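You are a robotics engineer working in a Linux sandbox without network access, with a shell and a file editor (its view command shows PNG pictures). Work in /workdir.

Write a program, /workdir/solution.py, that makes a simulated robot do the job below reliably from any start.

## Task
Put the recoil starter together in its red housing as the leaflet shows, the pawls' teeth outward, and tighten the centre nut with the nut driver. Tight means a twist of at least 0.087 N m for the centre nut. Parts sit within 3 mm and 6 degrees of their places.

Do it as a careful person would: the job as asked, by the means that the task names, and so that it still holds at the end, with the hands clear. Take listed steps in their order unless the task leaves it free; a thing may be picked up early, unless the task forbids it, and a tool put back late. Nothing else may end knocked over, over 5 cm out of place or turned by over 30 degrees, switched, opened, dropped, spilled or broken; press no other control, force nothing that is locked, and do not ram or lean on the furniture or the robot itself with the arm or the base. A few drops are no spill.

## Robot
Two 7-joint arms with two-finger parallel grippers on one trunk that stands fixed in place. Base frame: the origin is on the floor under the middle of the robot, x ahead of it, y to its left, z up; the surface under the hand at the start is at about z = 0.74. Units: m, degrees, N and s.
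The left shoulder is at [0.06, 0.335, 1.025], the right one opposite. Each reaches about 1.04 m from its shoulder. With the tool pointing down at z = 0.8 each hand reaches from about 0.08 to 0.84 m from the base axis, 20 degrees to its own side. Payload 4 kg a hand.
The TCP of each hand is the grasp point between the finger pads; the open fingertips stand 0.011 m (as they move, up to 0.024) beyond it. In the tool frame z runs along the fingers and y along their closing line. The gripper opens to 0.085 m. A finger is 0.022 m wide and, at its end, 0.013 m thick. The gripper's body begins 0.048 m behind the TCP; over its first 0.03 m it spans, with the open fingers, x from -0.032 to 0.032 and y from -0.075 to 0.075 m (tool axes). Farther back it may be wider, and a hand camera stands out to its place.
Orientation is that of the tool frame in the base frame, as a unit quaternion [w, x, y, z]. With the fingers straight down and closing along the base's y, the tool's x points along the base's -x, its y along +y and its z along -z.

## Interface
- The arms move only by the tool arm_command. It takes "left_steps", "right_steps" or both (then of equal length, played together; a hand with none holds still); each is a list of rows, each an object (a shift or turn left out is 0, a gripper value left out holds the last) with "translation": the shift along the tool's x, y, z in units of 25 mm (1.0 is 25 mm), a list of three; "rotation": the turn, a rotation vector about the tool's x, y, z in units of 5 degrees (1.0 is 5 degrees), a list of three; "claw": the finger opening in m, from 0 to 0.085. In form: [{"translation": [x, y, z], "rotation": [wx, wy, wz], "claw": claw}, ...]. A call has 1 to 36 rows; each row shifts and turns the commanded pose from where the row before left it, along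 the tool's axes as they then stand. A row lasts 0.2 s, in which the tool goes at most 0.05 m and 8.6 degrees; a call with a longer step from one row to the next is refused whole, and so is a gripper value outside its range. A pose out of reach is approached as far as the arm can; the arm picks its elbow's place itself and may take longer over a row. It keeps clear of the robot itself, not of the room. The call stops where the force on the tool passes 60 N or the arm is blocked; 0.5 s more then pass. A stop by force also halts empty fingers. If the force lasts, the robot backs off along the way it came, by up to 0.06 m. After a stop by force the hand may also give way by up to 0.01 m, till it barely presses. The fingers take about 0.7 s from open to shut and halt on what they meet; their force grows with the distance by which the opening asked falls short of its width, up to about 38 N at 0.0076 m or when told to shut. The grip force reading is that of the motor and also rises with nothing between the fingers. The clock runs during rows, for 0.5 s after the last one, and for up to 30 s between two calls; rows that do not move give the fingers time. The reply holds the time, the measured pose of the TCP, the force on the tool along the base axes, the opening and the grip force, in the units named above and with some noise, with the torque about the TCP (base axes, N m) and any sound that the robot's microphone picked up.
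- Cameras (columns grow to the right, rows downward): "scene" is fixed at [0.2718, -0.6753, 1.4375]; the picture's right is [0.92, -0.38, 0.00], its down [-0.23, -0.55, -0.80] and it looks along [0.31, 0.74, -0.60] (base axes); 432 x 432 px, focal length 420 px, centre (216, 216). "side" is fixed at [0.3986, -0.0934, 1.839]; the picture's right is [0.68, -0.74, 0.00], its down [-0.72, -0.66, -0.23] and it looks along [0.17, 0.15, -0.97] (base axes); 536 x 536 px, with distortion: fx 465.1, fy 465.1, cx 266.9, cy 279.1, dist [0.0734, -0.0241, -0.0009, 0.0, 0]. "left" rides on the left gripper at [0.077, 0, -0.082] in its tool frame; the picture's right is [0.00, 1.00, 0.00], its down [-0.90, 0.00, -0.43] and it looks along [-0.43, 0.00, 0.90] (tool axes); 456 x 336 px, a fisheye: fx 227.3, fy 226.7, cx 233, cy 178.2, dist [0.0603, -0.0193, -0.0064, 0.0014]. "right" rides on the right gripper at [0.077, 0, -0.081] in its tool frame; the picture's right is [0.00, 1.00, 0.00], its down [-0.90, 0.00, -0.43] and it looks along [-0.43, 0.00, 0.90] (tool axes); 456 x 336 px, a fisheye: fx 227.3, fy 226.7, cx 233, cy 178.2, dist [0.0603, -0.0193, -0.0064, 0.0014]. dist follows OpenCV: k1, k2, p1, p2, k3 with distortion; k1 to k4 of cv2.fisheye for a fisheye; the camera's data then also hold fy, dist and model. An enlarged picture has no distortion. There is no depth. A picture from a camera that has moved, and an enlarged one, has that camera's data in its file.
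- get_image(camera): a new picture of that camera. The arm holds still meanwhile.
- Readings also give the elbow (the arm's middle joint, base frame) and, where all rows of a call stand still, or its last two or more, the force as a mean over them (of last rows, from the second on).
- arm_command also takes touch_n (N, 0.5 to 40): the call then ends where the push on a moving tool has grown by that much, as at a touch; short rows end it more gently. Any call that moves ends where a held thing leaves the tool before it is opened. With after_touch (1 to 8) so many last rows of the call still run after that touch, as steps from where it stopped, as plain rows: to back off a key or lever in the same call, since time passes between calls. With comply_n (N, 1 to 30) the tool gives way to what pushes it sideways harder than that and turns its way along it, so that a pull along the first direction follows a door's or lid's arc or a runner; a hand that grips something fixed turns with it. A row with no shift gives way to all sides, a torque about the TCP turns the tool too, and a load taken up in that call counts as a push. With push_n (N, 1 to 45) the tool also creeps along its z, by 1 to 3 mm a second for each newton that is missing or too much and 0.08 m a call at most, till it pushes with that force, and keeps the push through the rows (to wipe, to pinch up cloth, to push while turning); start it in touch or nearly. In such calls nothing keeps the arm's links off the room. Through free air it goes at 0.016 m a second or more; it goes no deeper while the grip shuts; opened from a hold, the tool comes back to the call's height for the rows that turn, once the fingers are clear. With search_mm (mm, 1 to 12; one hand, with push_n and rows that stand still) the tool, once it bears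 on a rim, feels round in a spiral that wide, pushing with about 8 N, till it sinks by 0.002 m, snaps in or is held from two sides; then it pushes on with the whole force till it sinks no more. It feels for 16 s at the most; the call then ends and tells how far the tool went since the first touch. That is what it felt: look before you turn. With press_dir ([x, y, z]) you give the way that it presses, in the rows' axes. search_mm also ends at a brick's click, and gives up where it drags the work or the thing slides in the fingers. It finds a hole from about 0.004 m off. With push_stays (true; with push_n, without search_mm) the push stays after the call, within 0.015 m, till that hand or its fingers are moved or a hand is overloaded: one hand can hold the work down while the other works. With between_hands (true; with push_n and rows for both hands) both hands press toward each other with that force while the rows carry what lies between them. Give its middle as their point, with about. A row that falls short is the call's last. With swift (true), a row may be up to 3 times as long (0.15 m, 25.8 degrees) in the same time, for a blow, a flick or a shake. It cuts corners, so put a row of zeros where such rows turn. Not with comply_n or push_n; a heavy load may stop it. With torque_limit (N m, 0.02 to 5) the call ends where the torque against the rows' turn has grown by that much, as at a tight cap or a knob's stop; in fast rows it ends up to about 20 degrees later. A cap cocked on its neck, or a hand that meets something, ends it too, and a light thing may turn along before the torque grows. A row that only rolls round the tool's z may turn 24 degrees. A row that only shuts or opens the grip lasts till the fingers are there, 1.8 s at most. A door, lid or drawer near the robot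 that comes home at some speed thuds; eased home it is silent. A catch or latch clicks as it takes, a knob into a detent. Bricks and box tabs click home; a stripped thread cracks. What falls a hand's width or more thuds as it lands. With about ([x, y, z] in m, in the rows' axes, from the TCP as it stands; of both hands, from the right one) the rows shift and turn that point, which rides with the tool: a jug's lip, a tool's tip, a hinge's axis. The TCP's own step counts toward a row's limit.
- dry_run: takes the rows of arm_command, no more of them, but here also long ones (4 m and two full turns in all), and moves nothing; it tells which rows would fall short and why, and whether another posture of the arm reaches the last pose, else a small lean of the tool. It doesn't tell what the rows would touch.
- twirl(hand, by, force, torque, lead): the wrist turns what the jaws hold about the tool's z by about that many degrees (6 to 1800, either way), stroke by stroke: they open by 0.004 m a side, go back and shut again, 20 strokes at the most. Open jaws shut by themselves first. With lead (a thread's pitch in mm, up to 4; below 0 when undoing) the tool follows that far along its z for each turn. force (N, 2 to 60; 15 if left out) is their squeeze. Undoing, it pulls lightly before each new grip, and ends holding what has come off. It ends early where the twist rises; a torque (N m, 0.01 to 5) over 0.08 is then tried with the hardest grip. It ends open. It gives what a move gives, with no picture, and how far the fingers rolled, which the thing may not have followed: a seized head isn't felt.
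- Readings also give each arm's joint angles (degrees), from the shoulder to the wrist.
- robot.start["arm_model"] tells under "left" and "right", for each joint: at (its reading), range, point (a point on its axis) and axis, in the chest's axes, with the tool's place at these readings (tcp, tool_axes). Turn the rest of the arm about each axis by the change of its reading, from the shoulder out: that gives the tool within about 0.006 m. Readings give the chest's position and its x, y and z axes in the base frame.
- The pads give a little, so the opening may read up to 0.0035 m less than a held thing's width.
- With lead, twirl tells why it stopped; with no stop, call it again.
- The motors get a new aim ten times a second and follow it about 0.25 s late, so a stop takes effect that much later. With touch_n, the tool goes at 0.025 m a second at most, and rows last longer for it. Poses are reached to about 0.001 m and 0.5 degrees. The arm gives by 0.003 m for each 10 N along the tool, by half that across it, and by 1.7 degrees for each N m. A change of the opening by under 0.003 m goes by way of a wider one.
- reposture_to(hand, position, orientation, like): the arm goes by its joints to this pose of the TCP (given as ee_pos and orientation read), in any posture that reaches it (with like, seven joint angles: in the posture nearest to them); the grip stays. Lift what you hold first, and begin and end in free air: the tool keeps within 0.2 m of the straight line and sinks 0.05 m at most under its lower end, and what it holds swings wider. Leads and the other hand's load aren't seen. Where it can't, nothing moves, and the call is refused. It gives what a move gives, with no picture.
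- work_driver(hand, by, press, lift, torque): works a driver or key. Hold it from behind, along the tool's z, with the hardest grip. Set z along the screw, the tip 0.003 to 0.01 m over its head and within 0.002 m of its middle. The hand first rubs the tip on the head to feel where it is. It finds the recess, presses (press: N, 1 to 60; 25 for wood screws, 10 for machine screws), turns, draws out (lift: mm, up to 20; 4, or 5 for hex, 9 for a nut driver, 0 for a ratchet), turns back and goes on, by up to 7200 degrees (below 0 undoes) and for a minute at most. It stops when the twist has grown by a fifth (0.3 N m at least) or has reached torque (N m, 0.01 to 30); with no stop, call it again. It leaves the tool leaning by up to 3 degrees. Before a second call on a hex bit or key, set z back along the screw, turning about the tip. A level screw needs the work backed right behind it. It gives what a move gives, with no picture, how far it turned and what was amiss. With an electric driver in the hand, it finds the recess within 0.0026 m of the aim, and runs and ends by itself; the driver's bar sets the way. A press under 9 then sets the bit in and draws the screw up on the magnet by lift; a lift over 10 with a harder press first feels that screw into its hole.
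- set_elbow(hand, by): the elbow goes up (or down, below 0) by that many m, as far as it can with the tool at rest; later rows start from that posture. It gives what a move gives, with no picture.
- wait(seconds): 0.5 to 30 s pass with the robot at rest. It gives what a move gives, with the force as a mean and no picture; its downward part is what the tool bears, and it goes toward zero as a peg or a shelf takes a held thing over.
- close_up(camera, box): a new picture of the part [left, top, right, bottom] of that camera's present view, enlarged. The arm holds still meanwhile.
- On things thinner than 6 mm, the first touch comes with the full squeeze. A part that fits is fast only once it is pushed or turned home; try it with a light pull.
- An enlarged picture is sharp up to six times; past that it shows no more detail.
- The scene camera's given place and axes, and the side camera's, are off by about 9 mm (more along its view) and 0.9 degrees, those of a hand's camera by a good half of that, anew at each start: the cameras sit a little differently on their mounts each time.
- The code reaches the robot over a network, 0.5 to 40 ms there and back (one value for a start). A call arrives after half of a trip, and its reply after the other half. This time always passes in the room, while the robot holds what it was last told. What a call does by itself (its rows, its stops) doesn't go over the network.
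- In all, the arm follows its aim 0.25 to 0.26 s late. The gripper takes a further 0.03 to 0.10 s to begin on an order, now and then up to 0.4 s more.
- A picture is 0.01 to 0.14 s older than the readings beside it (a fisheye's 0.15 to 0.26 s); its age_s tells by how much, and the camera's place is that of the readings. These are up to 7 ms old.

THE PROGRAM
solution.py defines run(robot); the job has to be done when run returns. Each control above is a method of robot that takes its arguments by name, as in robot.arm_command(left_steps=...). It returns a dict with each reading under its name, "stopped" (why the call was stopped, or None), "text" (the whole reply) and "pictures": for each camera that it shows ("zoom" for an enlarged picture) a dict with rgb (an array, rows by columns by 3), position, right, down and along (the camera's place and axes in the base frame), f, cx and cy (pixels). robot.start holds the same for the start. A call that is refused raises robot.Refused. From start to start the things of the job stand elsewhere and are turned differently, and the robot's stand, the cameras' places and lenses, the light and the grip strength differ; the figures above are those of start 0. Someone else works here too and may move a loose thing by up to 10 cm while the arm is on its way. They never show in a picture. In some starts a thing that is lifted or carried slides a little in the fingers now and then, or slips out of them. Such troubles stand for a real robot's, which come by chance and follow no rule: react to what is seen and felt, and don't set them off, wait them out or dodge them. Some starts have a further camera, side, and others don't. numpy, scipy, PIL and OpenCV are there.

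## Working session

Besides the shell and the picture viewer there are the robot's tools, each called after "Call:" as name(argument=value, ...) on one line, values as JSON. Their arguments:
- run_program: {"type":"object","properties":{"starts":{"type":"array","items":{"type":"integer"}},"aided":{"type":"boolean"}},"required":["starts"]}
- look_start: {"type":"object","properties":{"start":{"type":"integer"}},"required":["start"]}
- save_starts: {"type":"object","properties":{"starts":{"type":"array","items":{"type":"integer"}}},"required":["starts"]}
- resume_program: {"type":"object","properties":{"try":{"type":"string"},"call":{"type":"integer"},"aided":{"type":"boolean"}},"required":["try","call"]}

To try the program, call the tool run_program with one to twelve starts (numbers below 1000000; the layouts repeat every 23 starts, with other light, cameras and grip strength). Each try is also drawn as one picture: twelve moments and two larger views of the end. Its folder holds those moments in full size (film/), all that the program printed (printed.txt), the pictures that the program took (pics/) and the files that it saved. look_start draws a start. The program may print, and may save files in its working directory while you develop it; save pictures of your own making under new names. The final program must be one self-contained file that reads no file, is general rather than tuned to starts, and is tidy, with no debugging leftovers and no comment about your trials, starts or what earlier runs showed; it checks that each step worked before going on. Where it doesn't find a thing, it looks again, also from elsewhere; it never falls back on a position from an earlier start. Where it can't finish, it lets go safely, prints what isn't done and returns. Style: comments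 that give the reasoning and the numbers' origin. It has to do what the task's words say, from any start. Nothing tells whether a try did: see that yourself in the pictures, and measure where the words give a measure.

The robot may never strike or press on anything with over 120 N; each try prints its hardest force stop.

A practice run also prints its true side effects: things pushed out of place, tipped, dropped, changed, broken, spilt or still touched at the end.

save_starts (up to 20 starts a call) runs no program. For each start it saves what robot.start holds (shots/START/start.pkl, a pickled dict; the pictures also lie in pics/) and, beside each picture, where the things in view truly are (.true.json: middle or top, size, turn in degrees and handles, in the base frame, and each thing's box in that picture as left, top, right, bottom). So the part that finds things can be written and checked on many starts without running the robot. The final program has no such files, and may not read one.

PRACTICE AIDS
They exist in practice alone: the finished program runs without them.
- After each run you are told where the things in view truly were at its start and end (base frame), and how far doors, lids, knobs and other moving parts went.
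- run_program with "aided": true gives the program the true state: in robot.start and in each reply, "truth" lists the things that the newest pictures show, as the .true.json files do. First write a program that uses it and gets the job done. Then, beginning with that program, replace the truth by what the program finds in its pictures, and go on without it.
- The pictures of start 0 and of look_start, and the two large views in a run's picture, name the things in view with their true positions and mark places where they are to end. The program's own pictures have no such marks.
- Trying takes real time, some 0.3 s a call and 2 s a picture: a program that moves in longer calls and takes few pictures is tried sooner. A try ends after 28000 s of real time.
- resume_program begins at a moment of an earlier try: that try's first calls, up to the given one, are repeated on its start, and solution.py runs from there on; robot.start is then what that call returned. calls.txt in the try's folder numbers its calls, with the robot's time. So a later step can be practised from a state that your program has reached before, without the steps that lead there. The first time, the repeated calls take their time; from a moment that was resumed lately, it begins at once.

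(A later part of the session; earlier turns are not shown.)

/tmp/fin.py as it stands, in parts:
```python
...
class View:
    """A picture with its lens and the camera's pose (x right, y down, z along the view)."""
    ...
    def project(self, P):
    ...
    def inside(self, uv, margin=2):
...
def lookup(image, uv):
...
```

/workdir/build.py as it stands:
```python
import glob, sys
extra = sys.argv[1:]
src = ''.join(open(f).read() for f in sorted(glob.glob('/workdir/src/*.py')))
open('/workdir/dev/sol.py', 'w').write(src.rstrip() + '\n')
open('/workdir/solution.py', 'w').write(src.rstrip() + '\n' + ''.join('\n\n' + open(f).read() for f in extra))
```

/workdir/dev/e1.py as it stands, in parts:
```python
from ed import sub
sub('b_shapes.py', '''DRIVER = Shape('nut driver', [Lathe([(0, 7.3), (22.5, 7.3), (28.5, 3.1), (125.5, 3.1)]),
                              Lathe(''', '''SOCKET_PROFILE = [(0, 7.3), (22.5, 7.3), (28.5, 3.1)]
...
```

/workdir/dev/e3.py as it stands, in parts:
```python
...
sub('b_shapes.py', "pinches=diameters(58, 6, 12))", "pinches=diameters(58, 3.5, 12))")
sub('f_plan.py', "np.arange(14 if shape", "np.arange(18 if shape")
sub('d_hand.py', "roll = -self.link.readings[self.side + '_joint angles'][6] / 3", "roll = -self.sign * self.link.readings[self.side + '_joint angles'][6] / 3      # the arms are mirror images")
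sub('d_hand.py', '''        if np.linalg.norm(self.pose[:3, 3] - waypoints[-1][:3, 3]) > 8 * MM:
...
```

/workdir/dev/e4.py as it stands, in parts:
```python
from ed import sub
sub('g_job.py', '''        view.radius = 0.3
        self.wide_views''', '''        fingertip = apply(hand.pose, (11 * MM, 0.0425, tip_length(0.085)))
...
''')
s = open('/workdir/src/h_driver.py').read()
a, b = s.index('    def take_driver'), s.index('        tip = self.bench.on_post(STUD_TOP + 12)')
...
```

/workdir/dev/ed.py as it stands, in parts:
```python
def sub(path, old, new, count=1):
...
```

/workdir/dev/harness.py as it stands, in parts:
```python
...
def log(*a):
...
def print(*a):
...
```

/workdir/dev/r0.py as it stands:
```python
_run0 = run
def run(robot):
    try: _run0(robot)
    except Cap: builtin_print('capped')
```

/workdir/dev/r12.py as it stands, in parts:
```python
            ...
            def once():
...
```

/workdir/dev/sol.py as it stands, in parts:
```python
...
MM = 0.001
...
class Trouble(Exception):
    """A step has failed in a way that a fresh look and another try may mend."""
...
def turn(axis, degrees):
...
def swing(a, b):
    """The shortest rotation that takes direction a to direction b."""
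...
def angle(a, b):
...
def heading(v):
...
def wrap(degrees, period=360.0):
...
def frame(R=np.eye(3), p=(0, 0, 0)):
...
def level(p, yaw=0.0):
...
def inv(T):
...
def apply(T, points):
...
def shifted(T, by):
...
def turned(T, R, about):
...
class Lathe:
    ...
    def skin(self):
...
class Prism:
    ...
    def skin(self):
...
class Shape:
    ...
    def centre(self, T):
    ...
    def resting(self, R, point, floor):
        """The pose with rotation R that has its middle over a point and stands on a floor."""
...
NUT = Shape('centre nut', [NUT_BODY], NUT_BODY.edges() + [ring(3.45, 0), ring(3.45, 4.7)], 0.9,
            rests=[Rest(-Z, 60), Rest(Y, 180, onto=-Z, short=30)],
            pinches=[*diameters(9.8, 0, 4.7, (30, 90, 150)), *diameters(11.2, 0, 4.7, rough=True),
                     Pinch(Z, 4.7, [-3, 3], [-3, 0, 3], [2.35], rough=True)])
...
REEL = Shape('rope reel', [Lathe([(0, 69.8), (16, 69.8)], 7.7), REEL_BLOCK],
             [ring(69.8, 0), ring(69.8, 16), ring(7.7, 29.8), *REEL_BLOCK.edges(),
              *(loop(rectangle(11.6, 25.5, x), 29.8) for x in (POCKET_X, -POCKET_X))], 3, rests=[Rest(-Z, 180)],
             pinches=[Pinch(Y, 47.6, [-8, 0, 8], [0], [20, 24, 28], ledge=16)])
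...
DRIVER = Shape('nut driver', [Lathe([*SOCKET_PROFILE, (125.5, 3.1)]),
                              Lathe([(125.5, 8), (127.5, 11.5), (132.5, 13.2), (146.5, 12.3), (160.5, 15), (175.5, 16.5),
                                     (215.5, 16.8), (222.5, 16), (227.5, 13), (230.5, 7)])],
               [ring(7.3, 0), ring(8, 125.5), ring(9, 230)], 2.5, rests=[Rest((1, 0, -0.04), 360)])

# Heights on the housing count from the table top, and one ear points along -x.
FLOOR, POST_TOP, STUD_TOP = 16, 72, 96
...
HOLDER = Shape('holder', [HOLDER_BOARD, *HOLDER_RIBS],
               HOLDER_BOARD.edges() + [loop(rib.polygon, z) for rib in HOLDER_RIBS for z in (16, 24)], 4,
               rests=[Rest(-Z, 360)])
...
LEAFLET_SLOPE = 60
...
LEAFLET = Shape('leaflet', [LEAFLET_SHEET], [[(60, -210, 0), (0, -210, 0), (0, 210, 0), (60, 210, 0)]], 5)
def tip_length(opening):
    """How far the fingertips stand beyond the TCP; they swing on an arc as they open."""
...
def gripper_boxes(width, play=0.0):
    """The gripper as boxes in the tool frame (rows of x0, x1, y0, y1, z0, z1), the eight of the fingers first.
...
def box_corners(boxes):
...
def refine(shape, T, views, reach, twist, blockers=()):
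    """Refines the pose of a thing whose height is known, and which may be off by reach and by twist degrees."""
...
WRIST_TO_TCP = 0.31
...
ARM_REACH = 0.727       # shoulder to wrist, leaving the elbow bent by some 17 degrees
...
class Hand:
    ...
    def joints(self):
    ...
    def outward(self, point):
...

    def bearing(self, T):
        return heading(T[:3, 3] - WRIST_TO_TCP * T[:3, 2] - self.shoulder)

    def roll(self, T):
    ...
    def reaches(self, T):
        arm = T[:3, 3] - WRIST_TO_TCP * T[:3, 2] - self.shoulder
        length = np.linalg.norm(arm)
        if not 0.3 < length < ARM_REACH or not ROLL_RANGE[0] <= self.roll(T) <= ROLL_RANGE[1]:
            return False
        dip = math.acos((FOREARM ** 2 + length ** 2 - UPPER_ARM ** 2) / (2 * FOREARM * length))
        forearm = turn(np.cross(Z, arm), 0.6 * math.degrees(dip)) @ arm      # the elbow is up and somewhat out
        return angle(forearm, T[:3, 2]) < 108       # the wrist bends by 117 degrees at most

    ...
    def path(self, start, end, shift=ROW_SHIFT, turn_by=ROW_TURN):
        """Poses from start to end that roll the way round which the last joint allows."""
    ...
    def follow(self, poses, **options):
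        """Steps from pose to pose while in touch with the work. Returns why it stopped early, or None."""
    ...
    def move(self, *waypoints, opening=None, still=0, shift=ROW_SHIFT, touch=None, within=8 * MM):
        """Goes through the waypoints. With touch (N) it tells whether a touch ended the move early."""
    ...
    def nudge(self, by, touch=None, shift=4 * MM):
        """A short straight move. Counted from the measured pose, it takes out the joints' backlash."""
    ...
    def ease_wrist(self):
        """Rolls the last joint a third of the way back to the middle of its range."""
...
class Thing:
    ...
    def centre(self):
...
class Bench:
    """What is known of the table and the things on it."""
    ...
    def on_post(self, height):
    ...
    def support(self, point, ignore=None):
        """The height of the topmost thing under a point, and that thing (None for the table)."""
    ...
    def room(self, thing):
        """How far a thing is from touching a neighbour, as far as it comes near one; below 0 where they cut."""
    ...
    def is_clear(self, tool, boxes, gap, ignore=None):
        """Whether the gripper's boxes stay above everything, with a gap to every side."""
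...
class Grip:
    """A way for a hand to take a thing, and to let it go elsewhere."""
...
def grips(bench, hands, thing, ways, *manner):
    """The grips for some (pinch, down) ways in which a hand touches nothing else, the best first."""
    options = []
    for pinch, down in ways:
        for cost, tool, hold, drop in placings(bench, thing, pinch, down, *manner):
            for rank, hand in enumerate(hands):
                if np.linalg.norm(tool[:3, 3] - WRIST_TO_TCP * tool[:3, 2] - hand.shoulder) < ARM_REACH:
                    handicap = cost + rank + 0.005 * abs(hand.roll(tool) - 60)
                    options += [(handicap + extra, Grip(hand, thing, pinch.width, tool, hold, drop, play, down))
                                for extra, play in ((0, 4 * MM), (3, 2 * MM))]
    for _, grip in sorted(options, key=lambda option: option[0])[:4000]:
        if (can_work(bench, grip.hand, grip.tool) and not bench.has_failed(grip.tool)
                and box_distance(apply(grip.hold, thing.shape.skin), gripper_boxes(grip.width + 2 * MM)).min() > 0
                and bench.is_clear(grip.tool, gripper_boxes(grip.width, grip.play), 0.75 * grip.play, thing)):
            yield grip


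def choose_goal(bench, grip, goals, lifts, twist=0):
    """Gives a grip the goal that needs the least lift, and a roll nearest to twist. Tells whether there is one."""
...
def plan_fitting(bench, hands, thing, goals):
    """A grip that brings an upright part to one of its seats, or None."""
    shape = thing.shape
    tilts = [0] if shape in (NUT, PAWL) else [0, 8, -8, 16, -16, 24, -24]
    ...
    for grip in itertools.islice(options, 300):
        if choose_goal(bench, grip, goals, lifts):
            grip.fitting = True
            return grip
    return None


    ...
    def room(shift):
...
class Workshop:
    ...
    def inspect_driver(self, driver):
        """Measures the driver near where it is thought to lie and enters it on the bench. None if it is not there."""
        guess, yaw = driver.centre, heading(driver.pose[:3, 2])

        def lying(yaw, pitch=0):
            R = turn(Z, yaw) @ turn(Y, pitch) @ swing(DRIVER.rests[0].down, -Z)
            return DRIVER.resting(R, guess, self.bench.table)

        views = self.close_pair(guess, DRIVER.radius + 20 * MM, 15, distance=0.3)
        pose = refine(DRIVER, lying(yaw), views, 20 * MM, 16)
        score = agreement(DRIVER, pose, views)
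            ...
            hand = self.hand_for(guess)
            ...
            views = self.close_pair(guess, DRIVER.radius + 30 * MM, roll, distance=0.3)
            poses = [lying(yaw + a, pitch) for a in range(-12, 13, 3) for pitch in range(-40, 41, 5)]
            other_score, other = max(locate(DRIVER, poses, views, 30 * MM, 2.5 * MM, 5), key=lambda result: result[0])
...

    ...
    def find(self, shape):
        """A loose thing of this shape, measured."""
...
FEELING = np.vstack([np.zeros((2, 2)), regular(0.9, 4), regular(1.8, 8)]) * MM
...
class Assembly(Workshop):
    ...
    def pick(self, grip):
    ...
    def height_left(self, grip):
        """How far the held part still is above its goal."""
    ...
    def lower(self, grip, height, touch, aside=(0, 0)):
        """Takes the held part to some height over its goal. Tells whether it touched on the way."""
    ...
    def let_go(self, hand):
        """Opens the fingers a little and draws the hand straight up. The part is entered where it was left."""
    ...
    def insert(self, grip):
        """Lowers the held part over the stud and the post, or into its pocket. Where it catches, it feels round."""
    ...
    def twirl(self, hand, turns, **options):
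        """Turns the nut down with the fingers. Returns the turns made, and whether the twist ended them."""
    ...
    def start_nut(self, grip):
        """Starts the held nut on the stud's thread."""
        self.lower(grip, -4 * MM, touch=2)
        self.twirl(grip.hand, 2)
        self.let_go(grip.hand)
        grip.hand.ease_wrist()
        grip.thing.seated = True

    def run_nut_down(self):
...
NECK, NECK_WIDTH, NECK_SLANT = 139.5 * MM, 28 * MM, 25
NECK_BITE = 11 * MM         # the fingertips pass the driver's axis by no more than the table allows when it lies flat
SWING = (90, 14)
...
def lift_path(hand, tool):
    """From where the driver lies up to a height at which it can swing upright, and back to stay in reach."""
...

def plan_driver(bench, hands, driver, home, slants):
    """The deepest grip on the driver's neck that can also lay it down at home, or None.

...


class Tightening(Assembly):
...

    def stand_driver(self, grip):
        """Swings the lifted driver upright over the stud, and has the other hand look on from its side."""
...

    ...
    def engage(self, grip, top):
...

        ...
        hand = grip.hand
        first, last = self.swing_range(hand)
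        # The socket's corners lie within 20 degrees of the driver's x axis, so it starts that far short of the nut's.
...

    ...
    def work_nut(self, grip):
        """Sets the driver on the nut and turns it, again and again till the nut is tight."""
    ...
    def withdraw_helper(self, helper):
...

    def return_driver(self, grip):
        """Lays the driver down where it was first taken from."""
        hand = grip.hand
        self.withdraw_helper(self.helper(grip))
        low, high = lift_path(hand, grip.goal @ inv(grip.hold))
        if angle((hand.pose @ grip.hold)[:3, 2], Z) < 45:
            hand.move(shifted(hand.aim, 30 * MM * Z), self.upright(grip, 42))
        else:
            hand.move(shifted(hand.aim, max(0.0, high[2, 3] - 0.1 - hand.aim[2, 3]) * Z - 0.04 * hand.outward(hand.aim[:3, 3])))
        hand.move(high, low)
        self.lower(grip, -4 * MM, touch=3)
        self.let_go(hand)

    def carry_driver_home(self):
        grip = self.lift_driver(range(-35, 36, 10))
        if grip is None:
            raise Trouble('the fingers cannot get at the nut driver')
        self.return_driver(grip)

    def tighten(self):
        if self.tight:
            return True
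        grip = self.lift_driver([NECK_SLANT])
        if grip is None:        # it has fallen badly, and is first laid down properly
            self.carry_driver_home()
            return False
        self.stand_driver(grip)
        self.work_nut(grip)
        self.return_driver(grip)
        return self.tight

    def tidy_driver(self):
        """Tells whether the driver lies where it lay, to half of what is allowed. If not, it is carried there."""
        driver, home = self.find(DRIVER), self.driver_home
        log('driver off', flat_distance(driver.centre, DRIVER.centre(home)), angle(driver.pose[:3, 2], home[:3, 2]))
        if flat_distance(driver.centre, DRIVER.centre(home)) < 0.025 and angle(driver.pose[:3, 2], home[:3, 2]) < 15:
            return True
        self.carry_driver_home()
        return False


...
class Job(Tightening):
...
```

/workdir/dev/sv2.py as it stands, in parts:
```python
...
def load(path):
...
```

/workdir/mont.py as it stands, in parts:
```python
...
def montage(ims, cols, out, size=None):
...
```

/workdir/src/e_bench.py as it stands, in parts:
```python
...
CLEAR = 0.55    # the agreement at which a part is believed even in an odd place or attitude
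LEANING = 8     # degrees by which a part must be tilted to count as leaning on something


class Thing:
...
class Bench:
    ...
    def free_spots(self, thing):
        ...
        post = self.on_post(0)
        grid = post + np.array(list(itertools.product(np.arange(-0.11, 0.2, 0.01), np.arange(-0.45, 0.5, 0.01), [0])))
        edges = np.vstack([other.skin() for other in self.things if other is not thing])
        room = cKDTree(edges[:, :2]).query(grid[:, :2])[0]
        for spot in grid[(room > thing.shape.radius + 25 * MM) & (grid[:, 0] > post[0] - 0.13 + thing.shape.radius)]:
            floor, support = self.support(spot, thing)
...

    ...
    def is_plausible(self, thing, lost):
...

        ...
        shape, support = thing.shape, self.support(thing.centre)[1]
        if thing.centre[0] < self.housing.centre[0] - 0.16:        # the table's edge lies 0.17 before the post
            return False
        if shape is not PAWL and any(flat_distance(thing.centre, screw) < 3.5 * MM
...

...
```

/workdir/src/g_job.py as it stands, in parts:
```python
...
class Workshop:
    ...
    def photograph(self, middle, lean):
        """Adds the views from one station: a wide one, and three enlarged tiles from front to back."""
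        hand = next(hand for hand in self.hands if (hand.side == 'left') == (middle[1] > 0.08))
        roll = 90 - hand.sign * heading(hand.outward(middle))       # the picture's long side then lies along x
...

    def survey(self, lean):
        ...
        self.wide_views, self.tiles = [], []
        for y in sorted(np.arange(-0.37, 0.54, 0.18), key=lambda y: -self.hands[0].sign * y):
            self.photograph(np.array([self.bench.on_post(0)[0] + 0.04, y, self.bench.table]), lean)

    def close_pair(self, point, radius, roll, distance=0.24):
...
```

View /workdir/v/a.png

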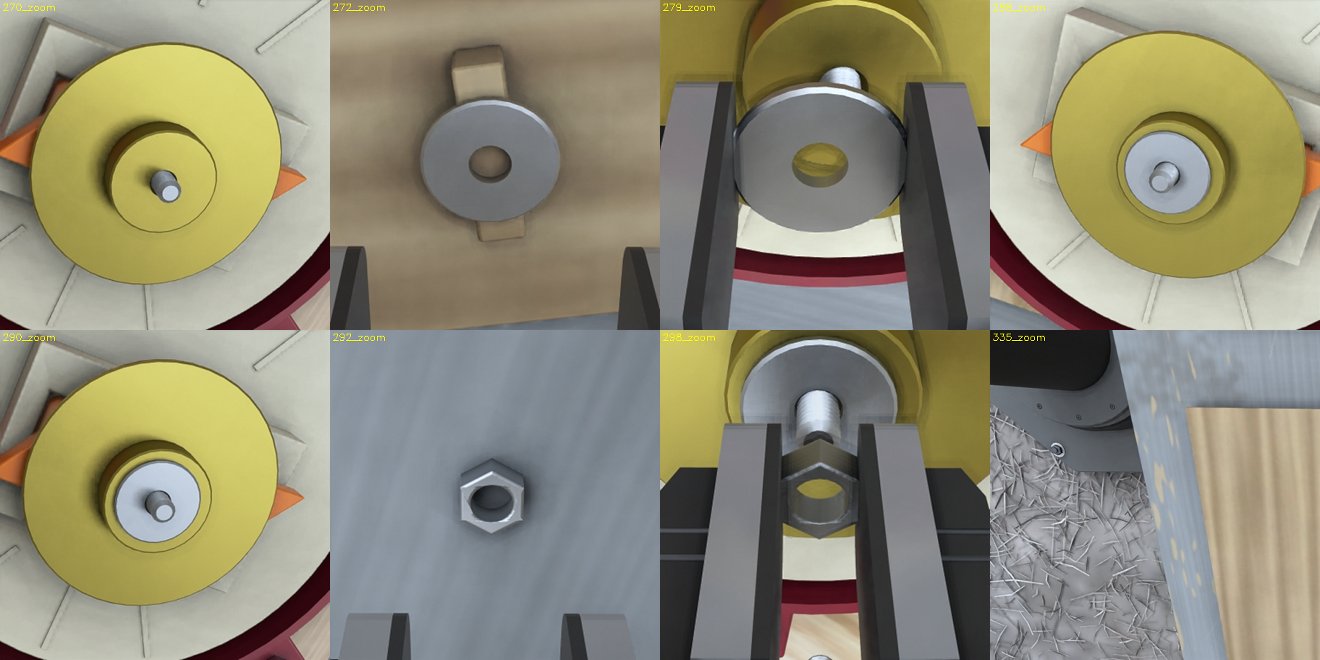

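```bash
cd /workdir; cp -r src src_bak_6; python3 - <<'EOF'
import sys; sys.path.insert(0,'/workdir/dev')
from ed import sub
# ---- stretch
sub('d_hand.py', """    def bearing(self, T):
        return heading(T[:3, 3] - WRIST_TO_TCP * T[:3, 2] - self.shoulder)
""", """    def arm(self, T):
        \"\"\"The line from the shoulder to the wrist.\"\"\"
        return T[:3, 3] - WRIST_TO_TCP * T[:3, 2] - self.shoulder

    def bearing(self, T):
        return heading(self.arm(T))
""")
sub('d_hand.py', """        arm = T[:3, 3] - WRIST_TO_TCP * T[:3, 2] - self.shoulder
        length""", """        arm = self.arm(T)
        length""")
sub('f_plan.py', "if np.linalg.norm(tool[:3, 3] - WRIST_TO_TCP * tool[:3, 2] - hand.shoulder) < ARM_REACH:", "if np.linalg.norm(hand.arm(tool)) < ARM_REACH:")
# ---- the driver
s=open('/workdir/src/h_driver.py').read()
a=s.index("def plan_driver("); b=s.index("    def stand_driver(")
s=s[:a]+'''def can_lift(hand, tool):
    return all(hand.reaches(T) for T in (tool, *lift_path(hand, tool)))


def on_neck(lean, slant, bite):
    """The tool's pose in the driver's frame, with the fingertips passing its axis by bite."""
    return frame(turn(Z, lean) @ turn(Y, slant + 90), NECK * Z) @ frame(p=(bite - tip_length(NECK_WIDTH)) * Z)


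def plan_driver(bench, hands, driver, goals, slants, least_bite):
    """The deepest grip on the driver's neck, with the first of the goals at which it can lay it down; or None.

    The hand may have to lean round the handle to reach it, and the lower finger then meets the table sooner."""
    pads = box_corners(gripper_boxes(NECK_WIDTH, 4 * MM)[[0, 1, 4, 5]])
    options = []
    for hand, slant, lean, spare in itertools.product(hands, slants, range(-24, 25, 2), (0, 3 * MM)):
        tool = driver.pose @ on_neck(lean, slant, 0)
        bite = min((driver.bottom + 0.8 * MM - apply(tool, pads)[:, 2].min()) / tool[2, 2], NECK_BITE) - spare
        hold = inv(on_neck(lean, slant, bite))
        if bite > least_bite and can_lift(hand, driver.pose @ inv(hold)):
            grip = Grip(hand, driver, NECK_WIDTH, driver.pose @ inv(hold), hold, 0, 6 * MM)
            options.append((bite - 0.02 * MM * abs(lean), grip))
    for _, grip in sorted(options, key=lambda option: -option[0]):
        if bench.is_clear(grip.tool, gripper_boxes(NECK_WIDTH, grip.play), 2 * MM, driver):
            grip.goal = next((goal for goal in goals if can_lift(grip.hand, goal @ inv(grip.hold))), None)
            if grip.goal is not None:
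                return grip
    return None


def stations(bench, hands, driver):
    """Free places on the table from where one of the hands can take the driver squarely, the nearest first."""
    edges = cKDTree(np.vstack([thing.skin() for thing in bench.things if thing is not driver])[:, :2])
    post, places = bench.on_post(0), []
    for turning in range(-160, 181, 20):
        lying = lying_driver(driver.centre, heading(driver.pose[:3, 2]) + turning, bench.table)
        for shift in itertools.product(np.arange(-0.4, 0.11, 0.02), np.arange(-0.4, 0.41, 0.02), [0]):
            pose = shifted(lying, shift)
            axis = apply(pose, np.outer(np.linspace(0, DRIVER.height, 12), Z))
            if (axis[:, 0].min() > post[0] - 0.11 and np.abs(axis[:, 1] - post[1]).max() < 0.5
                    and edges.query(axis[:, :2])[0].min() > 45 * MM
                    and any(can_lift(hand, pose @ on_neck(0, NECK_SLANT, -5 * MM)) for hand in hands)):
                places.append((np.linalg.norm(shift) + 2 * MM * abs(turning), pose))
    places.sort(key=lambda place: place[0])
    return [pose for _, pose in places[:400] if bench.support(DRIVER.centre(pose), driver)[1] is None]


class Tightening(Assembly):
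    """Tightening the nut with the driver."""

    tight = False
    driver_home = None

    def helper(self, grip):
        return next(hand for hand in self.hands if hand is not grip.hand)

    def swing_range(self, hand, hold):
        """The driver's yaws at the start and at the end of a stroke, as far as the arm reaches with 1 cm to spare."""
        stud = self.bench.on_post(STUD_TOP)
        ahead = heading(hand.outward(stud)) - heading(hold[2])
        yaws = [ahead + hand.sign * a for a in range(SWING[1], SWING[0] + 1, 2)]
        yaws = [yaw for yaw in yaws if np.linalg.norm(hand.arm(level(stud, yaw) @ inv(hold))) < ARM_REACH - 0.01]
        return max(yaws, default=ahead), min(yaws, default=ahead)

    def workers(self):
        """The hands that can swing the driver on by more than one of the nut's flats, or else the one that does best."""
        hold = inv(on_neck(0, NECK_SLANT, NECK_BITE))
        sweeps = [np.ptp(self.swing_range(hand, hold)) for hand in self.hands]
        return [hand for hand, sweep in zip(self.hands, sweeps) if sweep >= min(65, max(sweeps))]

    def upright(self, grip, height):
        """The tool's pose that holds the driver upright, so many millimetres over the stud."""
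        yaw = np.mean(self.swing_range(grip.hand, grip.hold))
        return level(self.bench.on_post(STUD_TOP + height), yaw) @ inv(grip.hold)

    def lift_driver(self, grip):
        self.pick(grip)
        if self.driver_home is None:
            self.driver_home = grip.hand.pose @ grip.hold
        grip.hand.move(lift_path(grip.hand, grip.hand.aim)[0], shift=10 * MM)

'''+s[b:]
a=s.index("    def return_driver("); b=s.index("    def tidy_driver(")
s=s[:a]+'''    def return_driver(self, grip):
        """Lays the driver down at its goal. It goes there low over the table, if nothing is in the way."""
        hand, bench = grip.hand, self.bench
        self.withdraw_helper(self.helper(grip))
        low, high = lift_path(hand, grip.goal @ inv(grip.hold))
        if angle((hand.pose @ grip.hold)[:3, 2], Z) < 45:
            hand.move(shifted(hand.aim, 30 * MM * Z), self.upright(grip, 42), high)
        elif not all(bench.room(Thing(DRIVER, T @ grip.hold)) > 0.012 and bench.is_clear(T, gripper_boxes(NECK_WIDTH), 0.01)
                     for T in hand.path(hand.aim, low)):
            rise = max(0.0, high[2, 3] - 0.1 - hand.aim[2, 3])
            hand.move(shifted(hand.aim, rise * Z - 0.04 * hand.outward(hand.aim[:3, 3])), high)
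        hand.move(low)
        self.lower(grip, -4 * MM, touch=3)
        self.let_go(hand)

    def carry_driver(self, driver, goals):
        """Takes the driver to the first of some goals that a hand can manage, in whatever grip."""
        grip = plan_driver(self.bench, self.hands, driver, goals, range(-35, 36, 10), 2 * MM)
        if grip is None:
            raise Trouble('the fingers cannot get at the nut driver')
        log('carry', grip.hand.side, DRIVER.centre(grip.goal), heading(grip.goal[:3, 2]), apply(grip.hold, NECK * Z) * 1e3, grip.hold[:3, 2])
        self.lift_driver(grip)
        self.return_driver(grip)

    def tighten(self):
        if self.tight:
            return True
        driver, workers = self.find(DRIVER), self.workers()
        spares = stations(self.bench, workers, driver)
        home = driver.pose if self.driver_home is None else self.driver_home
        grip = plan_driver(self.bench, workers, driver, [home, *spares], [NECK_SLANT], 5 * MM)
        if grip is None:        # it lies too far off or has fallen badly, and is first laid down to hand
            self.carry_driver(driver, spares)
            return False
        log('work', grip.hand.side, apply(grip.hold, NECK * Z) * 1e3, heading(grip.hold[2]), self.swing_range(grip.hand, grip.hold), DRIVER.centre(grip.goal))
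        self.lift_driver(grip)
        self.stand_driver(grip)
        self.work_nut(grip)
        self.return_driver(grip)
        return self.tight

'''+s[b:]
s=s.replace("        self.carry_driver_home()\n        return False\n\n\n# ---","        self.carry_driver(driver, [home])\n        return False\n\n\n# ---")
s=s.replace("first, last = self.swing_range(hand)","first, last = self.swing_range(hand, grip.hold)")
open('/workdir/src/h_driver.py','w').write(s)
sub('b_shapes.py', """# Heights on the housing count""", '''
def lying_driver(point, yaw, floor, pitch=0):
    return DRIVER.resting(turn(Z, yaw) @ turn(Y, pitch) @ swing(DRIVER.rests[0].down, -Z), point, floor)


# Heights on the housing count''')
sub('g_job.py', """        guess, yaw = driver.centre, heading(driver.pose[:3, 2])

        def lying(yaw, pitch=0):
            R = turn(Z, yaw) @ turn(Y, pitch) @ swing(DRIVER.rests[0].down, -Z)
            return DRIVER.resting(R, guess, self.bench.table)

""", """        guess, yaw, table = driver.centre, heading(driver.pose[:3, 2]), self.bench.table
""")
sub('g_job.py', "refine(DRIVER, lying(yaw), views", "refine(DRIVER, lying_driver(guess, yaw, table), views")
sub('g_job.py', "poses = [lying(yaw + a, pitch) for a in range(-12, 13, 3) for pitch in range(-40, 41, 5)]", "poses = [lying_driver(guess, yaw + a, table, pitch) for a in range(-12, 13, 3) for pitch in range(-40, 41, 5)]")
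# ---- the nut
sub('g_job.py', '''        """Starts the held nut on the stud's thread."""
        self.lower(grip, -4 * MM, touch=2)
        self.twirl(grip.hand, 2)
        self.let_go(grip.hand)
        grip.hand.ease_wrist()
        grip.thing.seated = True
''', '''        """Starts the held nut on the stud's thread. The fingers keep hold till a light pull shows that it has caught."""
        hand = grip.hand
        for aside in FEELING[1:7]:
            self.lower(grip, -4 * MM, 2, aside)
            low = self.height_left(grip)
            hand.follow([hand.pose @ frame(turn(Z, a)) for a in range(0, 121, 15)], push_n=3)
            log('nut start', low * 1e3, self.height_left(grip) * 1e3, hand.force, hand.joints[6])
            caught = hand.nudge(5 * MM * Z, touch=7, shift=MM)      # 3 N of that only take off the push
            log('  pull', caught, self.height_left(grip) * 1e3, hand.force)
            if caught:
                break
            hand.move(turned(hand.aim, turn(Z, 120), grip.goal[:3, 3]))
        else:
            raise Trouble('the nut does not catch the thread')
        hand.follow([hand.pose] * 3, push_n=1)
        self.twirl(hand, 1.7)
        self.let_go(hand)
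        hand.ease_wrist()
        grip.thing.seated = True
''')
sub('f_plan.py', """        if choose_goal(bench, grip, goals, lifts):
            grip.fitting""", """        # The nut is set on with the wrist in the middle of its range, so that it can be turned at once.
        suited = [T for T in goals if shape is not NUT or abs(grip.hand.roll(T @ inv(grip.hold)) - 170) < 20]
        if choose_goal(bench, grip, suited, lifts):
            grip.fitting""")
EOF
python3 build.py dev/harness.py dev/r0.py; cat > dev/t7.py <<'EOF'
from t2 import *
import time, glob, types
import sol
def job_at(px,py,dx,dy,yaw):
    s0=pickle.load(open('/workdir/shots/0/start.pkl','rb')); job=Job(types.SimpleNamespace(start=s0))
    B=job.bench=Bench(level([px,py,.74],0))
    B.things.append(Thing(HOLDER,level([px-.0,py-.29,.74],-90)))
    B.things.append(Thing(LEAFLET,frame(turn(Y,-LEAFLET_SLOPE),[px+.29,py,.74])))
    B.things.append(Thing(REEL,level([px,py,.773],90)))
    d=Thing(DRIVER,lying_driver([px+dx,py+dy,0],yaw,.74)); B.things.append(d)
    return job,d
for px,py in [(.555,.05),(.605,-.05),(.605,-.1),(.655,.15),(.655,.05),(.655,0),(.655,-.05),(.655,-.1),(.705,.15),(.705,-.1)]:
  for dx,dy,yaw in [(.15,.04,85),(.2,-.07,98)]:
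    job,d=job_at(px,py,dx,dy,yaw); B=job.bench; t0=time.time()
    W=job.workers(); hold=inv(on_neck(0,25,NECK_BITE)); sw={h.side[0]:round(np.ptp(job.swing_range(h,hold))) for h in job.hands}
    sp=stations(B,W,d); home=d.pose; out=''
    g=plan_driver(B,W,d,[home,*sp],[25],5*MM)
    def desc(g): return f'{g.hand.side} bite {24-apply(g.hold,NECK*Z)[2]*1e3:.1f} lean {heading(g.hold[2]):.0f} slant {math.degrees(math.asin(-g.hold[2,2])):.0f}'
    if g is None:
        c=plan_driver(B,job.hands,d,sp,range(-35,36,10),2*MM)
        if c is None: out='NO CARRY'
        else:
            out=f'carry {desc(c)} by {(DRIVER.centre(c.goal)-d.centre)[:2].round(2)} turn {wrap(heading(c.goal[:3,2])-yaw):.0f};'
            d.pose=c.goal; g=plan_driver(B,W,d,[home,*stations(B,W,d)],[25],5*MM)
            b=plan_driver(B,job.hands,d,[home],range(-35,36,10),2*MM); out+=' back '+(desc(b) if b else 'NONE')
    print((px,py),(dx,dy),sw,len(sp),out,'work',desc(g) if g else None,'%.0fs'%(time.time()-t0),flush=True)
EOF
cd dev; OMP_NUM_THREADS=1 timeout 560 python3 t7.py
```

```text
(0.555, 0.05) (0.15, 0.04) {'r': 76, 'l': 76} 400  work left bite 11.2 lean 0 slant 25 3s
(0.555, 0.05) (0.2, -0.07) {'r': 76, 'l': 76} 400  work left bite 11.2 lean 0 slant 25 2s
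(0.605, -0.05) (0.15, 0.04) {'r': 76, 'l': 72} 400  work left bite 10.3 lean -2 slant 25 2s
(0.605, -0.05) (0.2, -0.07) {'r': 76, 'l': 72} 400 carry right bite 9.1 lean -10 slant -5 by [-0.04  0.08] turn -0; back right bite 9.1 lean -10 slant -5 work left bite 11.2 lean 0 slant 25 4s
(0.605, -0.1) (0.15, 0.04) {'r': 76, 'l': 66} 400  work left bite 8.4 lean -6 slant 25 2s
(0.605, -0.1) (0.2, -0.07) {'r': 76, 'l': 66} 400 carry right bite 10.7 lean -8 slant 5 by [ 0.   -0.08] turn 20; back right bite 10.7 lean -8 slant 5 work right bite 11.2 lean 0 slant 25 4s
(0.655, 0.15) (0.15, 0.04) {'r': 52, 'l': 76} 400  work left bite 7.5 lean -8 slant 25 2s
(0.655, 0.15) (0.2, -0.07) {'r': 52, 'l': 76} 400  work left bite 5.7 lean -12 slant 25 2s
(0.655, 0.05) (0.15, 0.04) {'r': 64, 'l': 72} 400  work left bite 7.5 lean -8 slant 25 2s
(0.655, 0.05) (0.2, -0.07) {'r': 64, 'l': 72} 400 carry left bite 4.0 lean -16 slant 25 by [-0.02  0.14] turn 20; back left bite 4.0 lean -16 slant 25 work left bite 11.2 lean 0 slant 25 4s
(0.655, 0) (0.15, 0.04) {'r': 68, 'l': 68} 400  work left bite 6.6 lean -10 slant 25 2s
(0.655, 0) (0.2, -0.07) {'r': 68, 'l': 68} 400 carry right bite 4.1 lean -22 slant -5 by [-0.26  0.36] turn -0; back right bite 4.1 lean -22 slant -5 work left bite 11.2 lean 0 slant 25 3s
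(0.655, -0.05) (0.15, 0.04) {'r': 72, 'l': 64} 159 carry left bite 7.4 lean -16 slant 5 by [-0.08  0.14] turn 80; back left bite 7.4 lean -16 slant 5 work right bite 11.2 lean 0 slant 25 3s
(0.655, -0.05) (0.2, -0.07) {'r': 72, 'l': 64} 212 carry right bite 5.8 lean -20 slant 5 by [ 0.02 -0.16] turn 40; back right bite 5.8 lean -20 slant 5 work right bite 11.2 lean 0 slant 25 3s
(0.655, -0.1) (0.15, 0.04) {'r': 76, 'l': 58} 262 carry right bite 7.4 lean -14 slant -5 by [-0.1   0.14] turn 80; back right bite 7.4 lean -14 slant -5 work right bite 11.2 lean 0 slant 25 3s
(0.655, -0.1) (0.2, -0.07) {'r': 76, 'l': 58} 264 carry right bite 6.6 lean -18 slant 5 by [ 0.02 -0.16] turn 40; back right bite 6.6 lean -18 slant 5 work right bite 11.2 lean 0 slant 25 3s
(0.705, 0.15) (0.15, 0.04) {'r': 46, 'l': 70} 400 carry left bite 7.4 lean -16 slant 5 by [0.   0.08] turn 40; back left bite 7.4 lean -16 slant 5 work left bite 11.2 lean 0 slant 25 4s
(0.705, 0.15) (0.2, -0.07) {'r': 46, 'l': 70} 400 NO CARRY work None 2s
(0.705, -0.1) (0.15, 0.04) {'r': 68, 'l': 52} 110 NO CARRY work None 1s
(0.705, -0.1) (0.2, -0.07) {'r': 68, 'l': 52} 127 NO CARRY work None 1s
```

```bash
cd /workdir/dev; cat > t8.py <<'EOF'
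from ov import *
import glob
ims=[]
for d in sys.argv[1:]:
    f=sorted(glob.glob(f'/workdir/runs/{d}/survey_*.pkl'),key=lambda f:int(f.split('_')[-1][:-4]))[0]; S=pickle.load(open(f,'rb'))
    post=S['housing'][:3,3]; gx,gy=np.meshgrid(np.arange(.45,-.3,-.002),np.arange(.8,-.8,-.002),indexing='ij')
    P=np.dstack([post[0]+gx,post[1]+gy,0*gx+post[2]]); out=np.zeros(P.shape,np.uint8); best=np.full(gx.shape,9.)
    for w in S['wide']:
        v=View.__new__(View); v.__dict__.update(w); uv=v.project(P); dist=np.abs(P[...,1]-v.target[1]); ok=v.inside(uv)&(dist<best)
        out[ok]=lookup(v.rgb,uv)[ok]; best[ok]=dist[ok]
    for x in (-.17,0,.3): cv2.line(out,(0,round((.45-x)/.002)),(800,round((.45-x)/.002)),(0,255,0),1)
    for y in (-.5,.5): cv2.line(out,(round((.8-y)/.002),0),(round((.8-y)/.002),400),(0,255,0),1)
    cv2.putText(out,f'{d} {post[:2].round(3)}',(5,15),0,.5,(255,255,0),1); ims.append(out[...,::-1])
import sys; sys.path.insert(0,'/workdir'); from mont import montage
montage(ims,2,'/workdir/v/a.png',700)
EOF
OMP_NUM_THREADS=1 python3 t8.py 053_start12 053_start13 053_start14 053_start15 049_start6 050_start9
```

```text
(no output)
```

View /workdir/v/a.png

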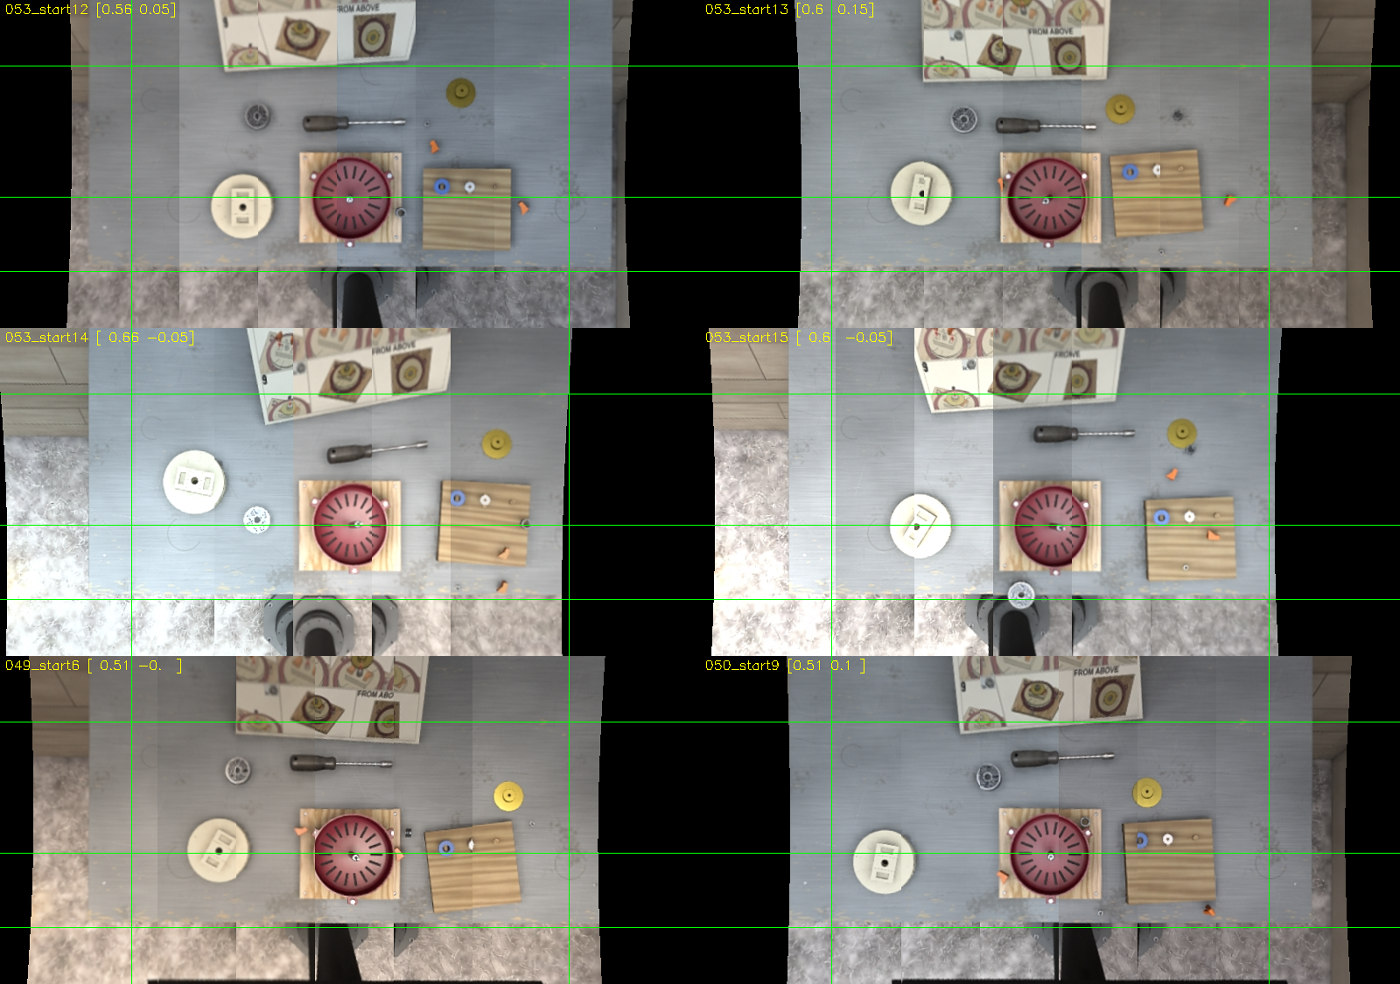

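```bash
cd /workdir; python3 - <<'EOF'
import sys; sys.path.insert(0,'/workdir/dev')
from ed import sub
sub('g_job.py', "(middle[1] > 0.08))", "(middle[1] > 0))")
sub('g_job.py', """        for y in sorted(np.arange(-0.37, 0.54, 0.18), key=lambda y: -self.hands[0].sign * y):
            self.photograph(np.array([self.bench.on_post(0)[0] + 0.04, y, self.bench.table]), lean)
""", """        for y in self.hands[0].sign * np.linspace(0.45, -0.45, 6):
            self.photograph(self.bench.on_post(0) + (0.04, y, 0), lean)
""")
sub('e_bench.py', """        if thing.centre[0] < self.housing.centre[0] - 0.16:        # the table's edge lies 0.17 before the post
""", """        if thing.centre[0] < self.on_post(0)[0] - TABLE_FRONT - 0.01:
""")
sub('e_bench.py', """LEANING = 8     # degrees by which a part must be tilted to count as leaning on something
""", """LEANING = 8     # degrees by which a part must be tilted to count as leaning on something
TABLE_FRONT, TABLE_SIDE = 0.16, 0.6     # how far the table's edges are from the post of the screwed-down housing
""")
sub('e_bench.py', """        grid = post + np.array(list(itertools.product(np.arange(-0.11, 0.2, 0.01), np.arange(-0.45, 0.5, 0.01), [0])))
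""", """        xs = np.arange(0.04 + thing.shape.radius - TABLE_FRONT, 0.2, 0.01)
        grid = post + np.array(list(itertools.product(xs, np.arange(0.15 - TABLE_SIDE, TABLE_SIDE - 0.15, 0.01), [0])))
""")
sub('e_bench.py', "grid[(room > thing.shape.radius + 25 * MM) & (grid[:, 0] > post[0] - 0.13 + thing.shape.radius)]:", "grid[room > thing.shape.radius + 25 * MM]:")
sub('h_driver.py', """            if (axis[:, 0].min() > post[0] - 0.11 and np.abs(axis[:, 1] - post[1]).max() < 0.5
""", """            x, y, _ = (axis - post).T
            if (0.05 - TABLE_FRONT < x.min() and x.max() < 0.25 and np.abs(y).max() < TABLE_SIDE - 0.1
""")
EOF
python3 build.py dev/harness.py dev/r0.py; cd dev; OMP_NUM_THREADS=1 timeout 560 python3 t7.py | grep -E "^\(0.655|NO"
```

```text
(0.655, 0.15) (0.15, 0.04) {'r': 52, 'l': 76} 400  work left bite 7.5 lean -8 slant 25 2s
(0.655, 0.15) (0.2, -0.07) {'r': 52, 'l': 76} 400  work left bite 5.7 lean -12 slant 25 1s
(0.655, 0.05) (0.15, 0.04) {'r': 64, 'l': 72} 400  work left bite 7.5 lean -8 slant 25 2s
(0.655, 0.05) (0.2, -0.07) {'r': 64, 'l': 72} 400 carry left bite 4.0 lean -16 slant 25 by [-0.02  0.14] turn 20; back left bite 4.0 lean -16 slant 25 work left bite 11.2 lean 0 slant 25 3s
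(0.655, 0) (0.15, 0.04) {'r': 68, 'l': 68} 400  work left bite 6.6 lean -10 slant 25 1s
(0.655, 0) (0.2, -0.07) {'r': 68, 'l': 68} 400 carry right bite 4.1 lean -22 slant -5 by [-0.26  0.36] turn -0; back right bite 4.1 lean -22 slant -5 work left bite 11.2 lean 0 slant 25 3s
(0.655, -0.05) (0.15, 0.04) {'r': 72, 'l': 64} 128 carry left bite 7.4 lean -16 slant 5 by [-0.08  0.14] turn 80; back left bite 7.4 lean -16 slant 5 work right bite 11.2 lean 0 slant 25 2s
(0.655, -0.05) (0.2, -0.07) {'r': 72, 'l': 64} 135 carry right bite 5.8 lean -20 slant 5 by [-0.12  0.24] turn 80; back NONE work right bite 11.2 lean 0 slant 25 3s
(0.655, -0.1) (0.15, 0.04) {'r': 76, 'l': 58} 229 carry right bite 7.4 lean -14 slant -5 by [-0.1   0.14] turn 80; back right bite 7.4 lean -14 slant -5 work right bite 11.2 lean 0 slant 25 3s
(0.655, -0.1) (0.2, -0.07) {'r': 76, 'l': 58} 199 carry right bite 6.6 lean -18 slant 5 by [-0.1   0.24] turn 60; back right bite 6.6 lean -18 slant 5 work right bite 11.2 lean 0 slant 25 2s
(0.705, 0.15) (0.2, -0.07) {'r': 46, 'l': 70} 400 NO CARRY work None 1s
(0.705, -0.1) (0.15, 0.04) {'r': 68, 'l': 52} 110 NO CARRY work None 1s
(0.705, -0.1) (0.2, -0.07) {'r': 68, 'l': 52} 116 NO CARRY work None 2s
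```

Call:
run_program(starts=[14], aided=true)

```text
start 14: the program ran to its end; ended at 1194 s after 396 calls; force stops 0; side effects: rs pawl1 on the floor; picture: runs/054_start14/film.png
truly, at the start (base frame, m): spring cassette middle [0.666, 0.162, 0.746], turned -105.0 degrees; blue thrust washer middle [0.714, -0.295, 0.766], turned -94.0 degrees; rope reel middle [0.75, 0.304, 0.755], turned -102.0 degrees; orange pawl middle [0.519, -0.395, 0.747], turned 74.0 degrees; orange pawl middle [0.599, -0.395, 0.763], turned 65.0 degrees; friction spring middle [0.66, -0.443, 0.762], turned -67.0 degrees; guide plate middle [0.841, -0.385, 0.746], turned -61.0 degrees; steel washer middle [0.71, -0.355, 0.765], turned -94.0 degrees
truly, at the end (base frame, m): spring cassette middle [0.655, -0.05, 0.762], turned -75.0 degrees; blue thrust washer middle [0.654, -0.05, 0.77], turned -73.0 degrees; rope reel middle [0.655, -0.05, 0.788], turned -88.0 degrees; orange pawl middle [0.653, -0.017, 0.805], turned 92.0 degrees; orange pawl middle [0.229, -0.077, 0.007], turned 43.0 degrees; friction spring middle [0.66, -0.443, 0.762], turned -67.0 degrees; guide plate middle [0.841, -0.385, 0.746], turned -61.0 degrees; steel washer middle [0.71, -0.355, 0.765], turned -94.0 degrees; centre nut middle [0.514, -0.296, 0.742], turned 42.0 degrees; starter parts holder middle [0.661, -0.352, 0.752], turned -94.0 degrees; nut driver middle [0.822, -0.111, 0.755], turned -82.0 degrees
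[95] Trying again, as the spring cassette is no longer where it was.
[147] Trying again, as the spring cassette was not where it was thought to be.
[250] Trying again, as the right hand stopped in row 13 (right hand): the held thing left the tool; the commanded pose is now the measured one.
capped
```

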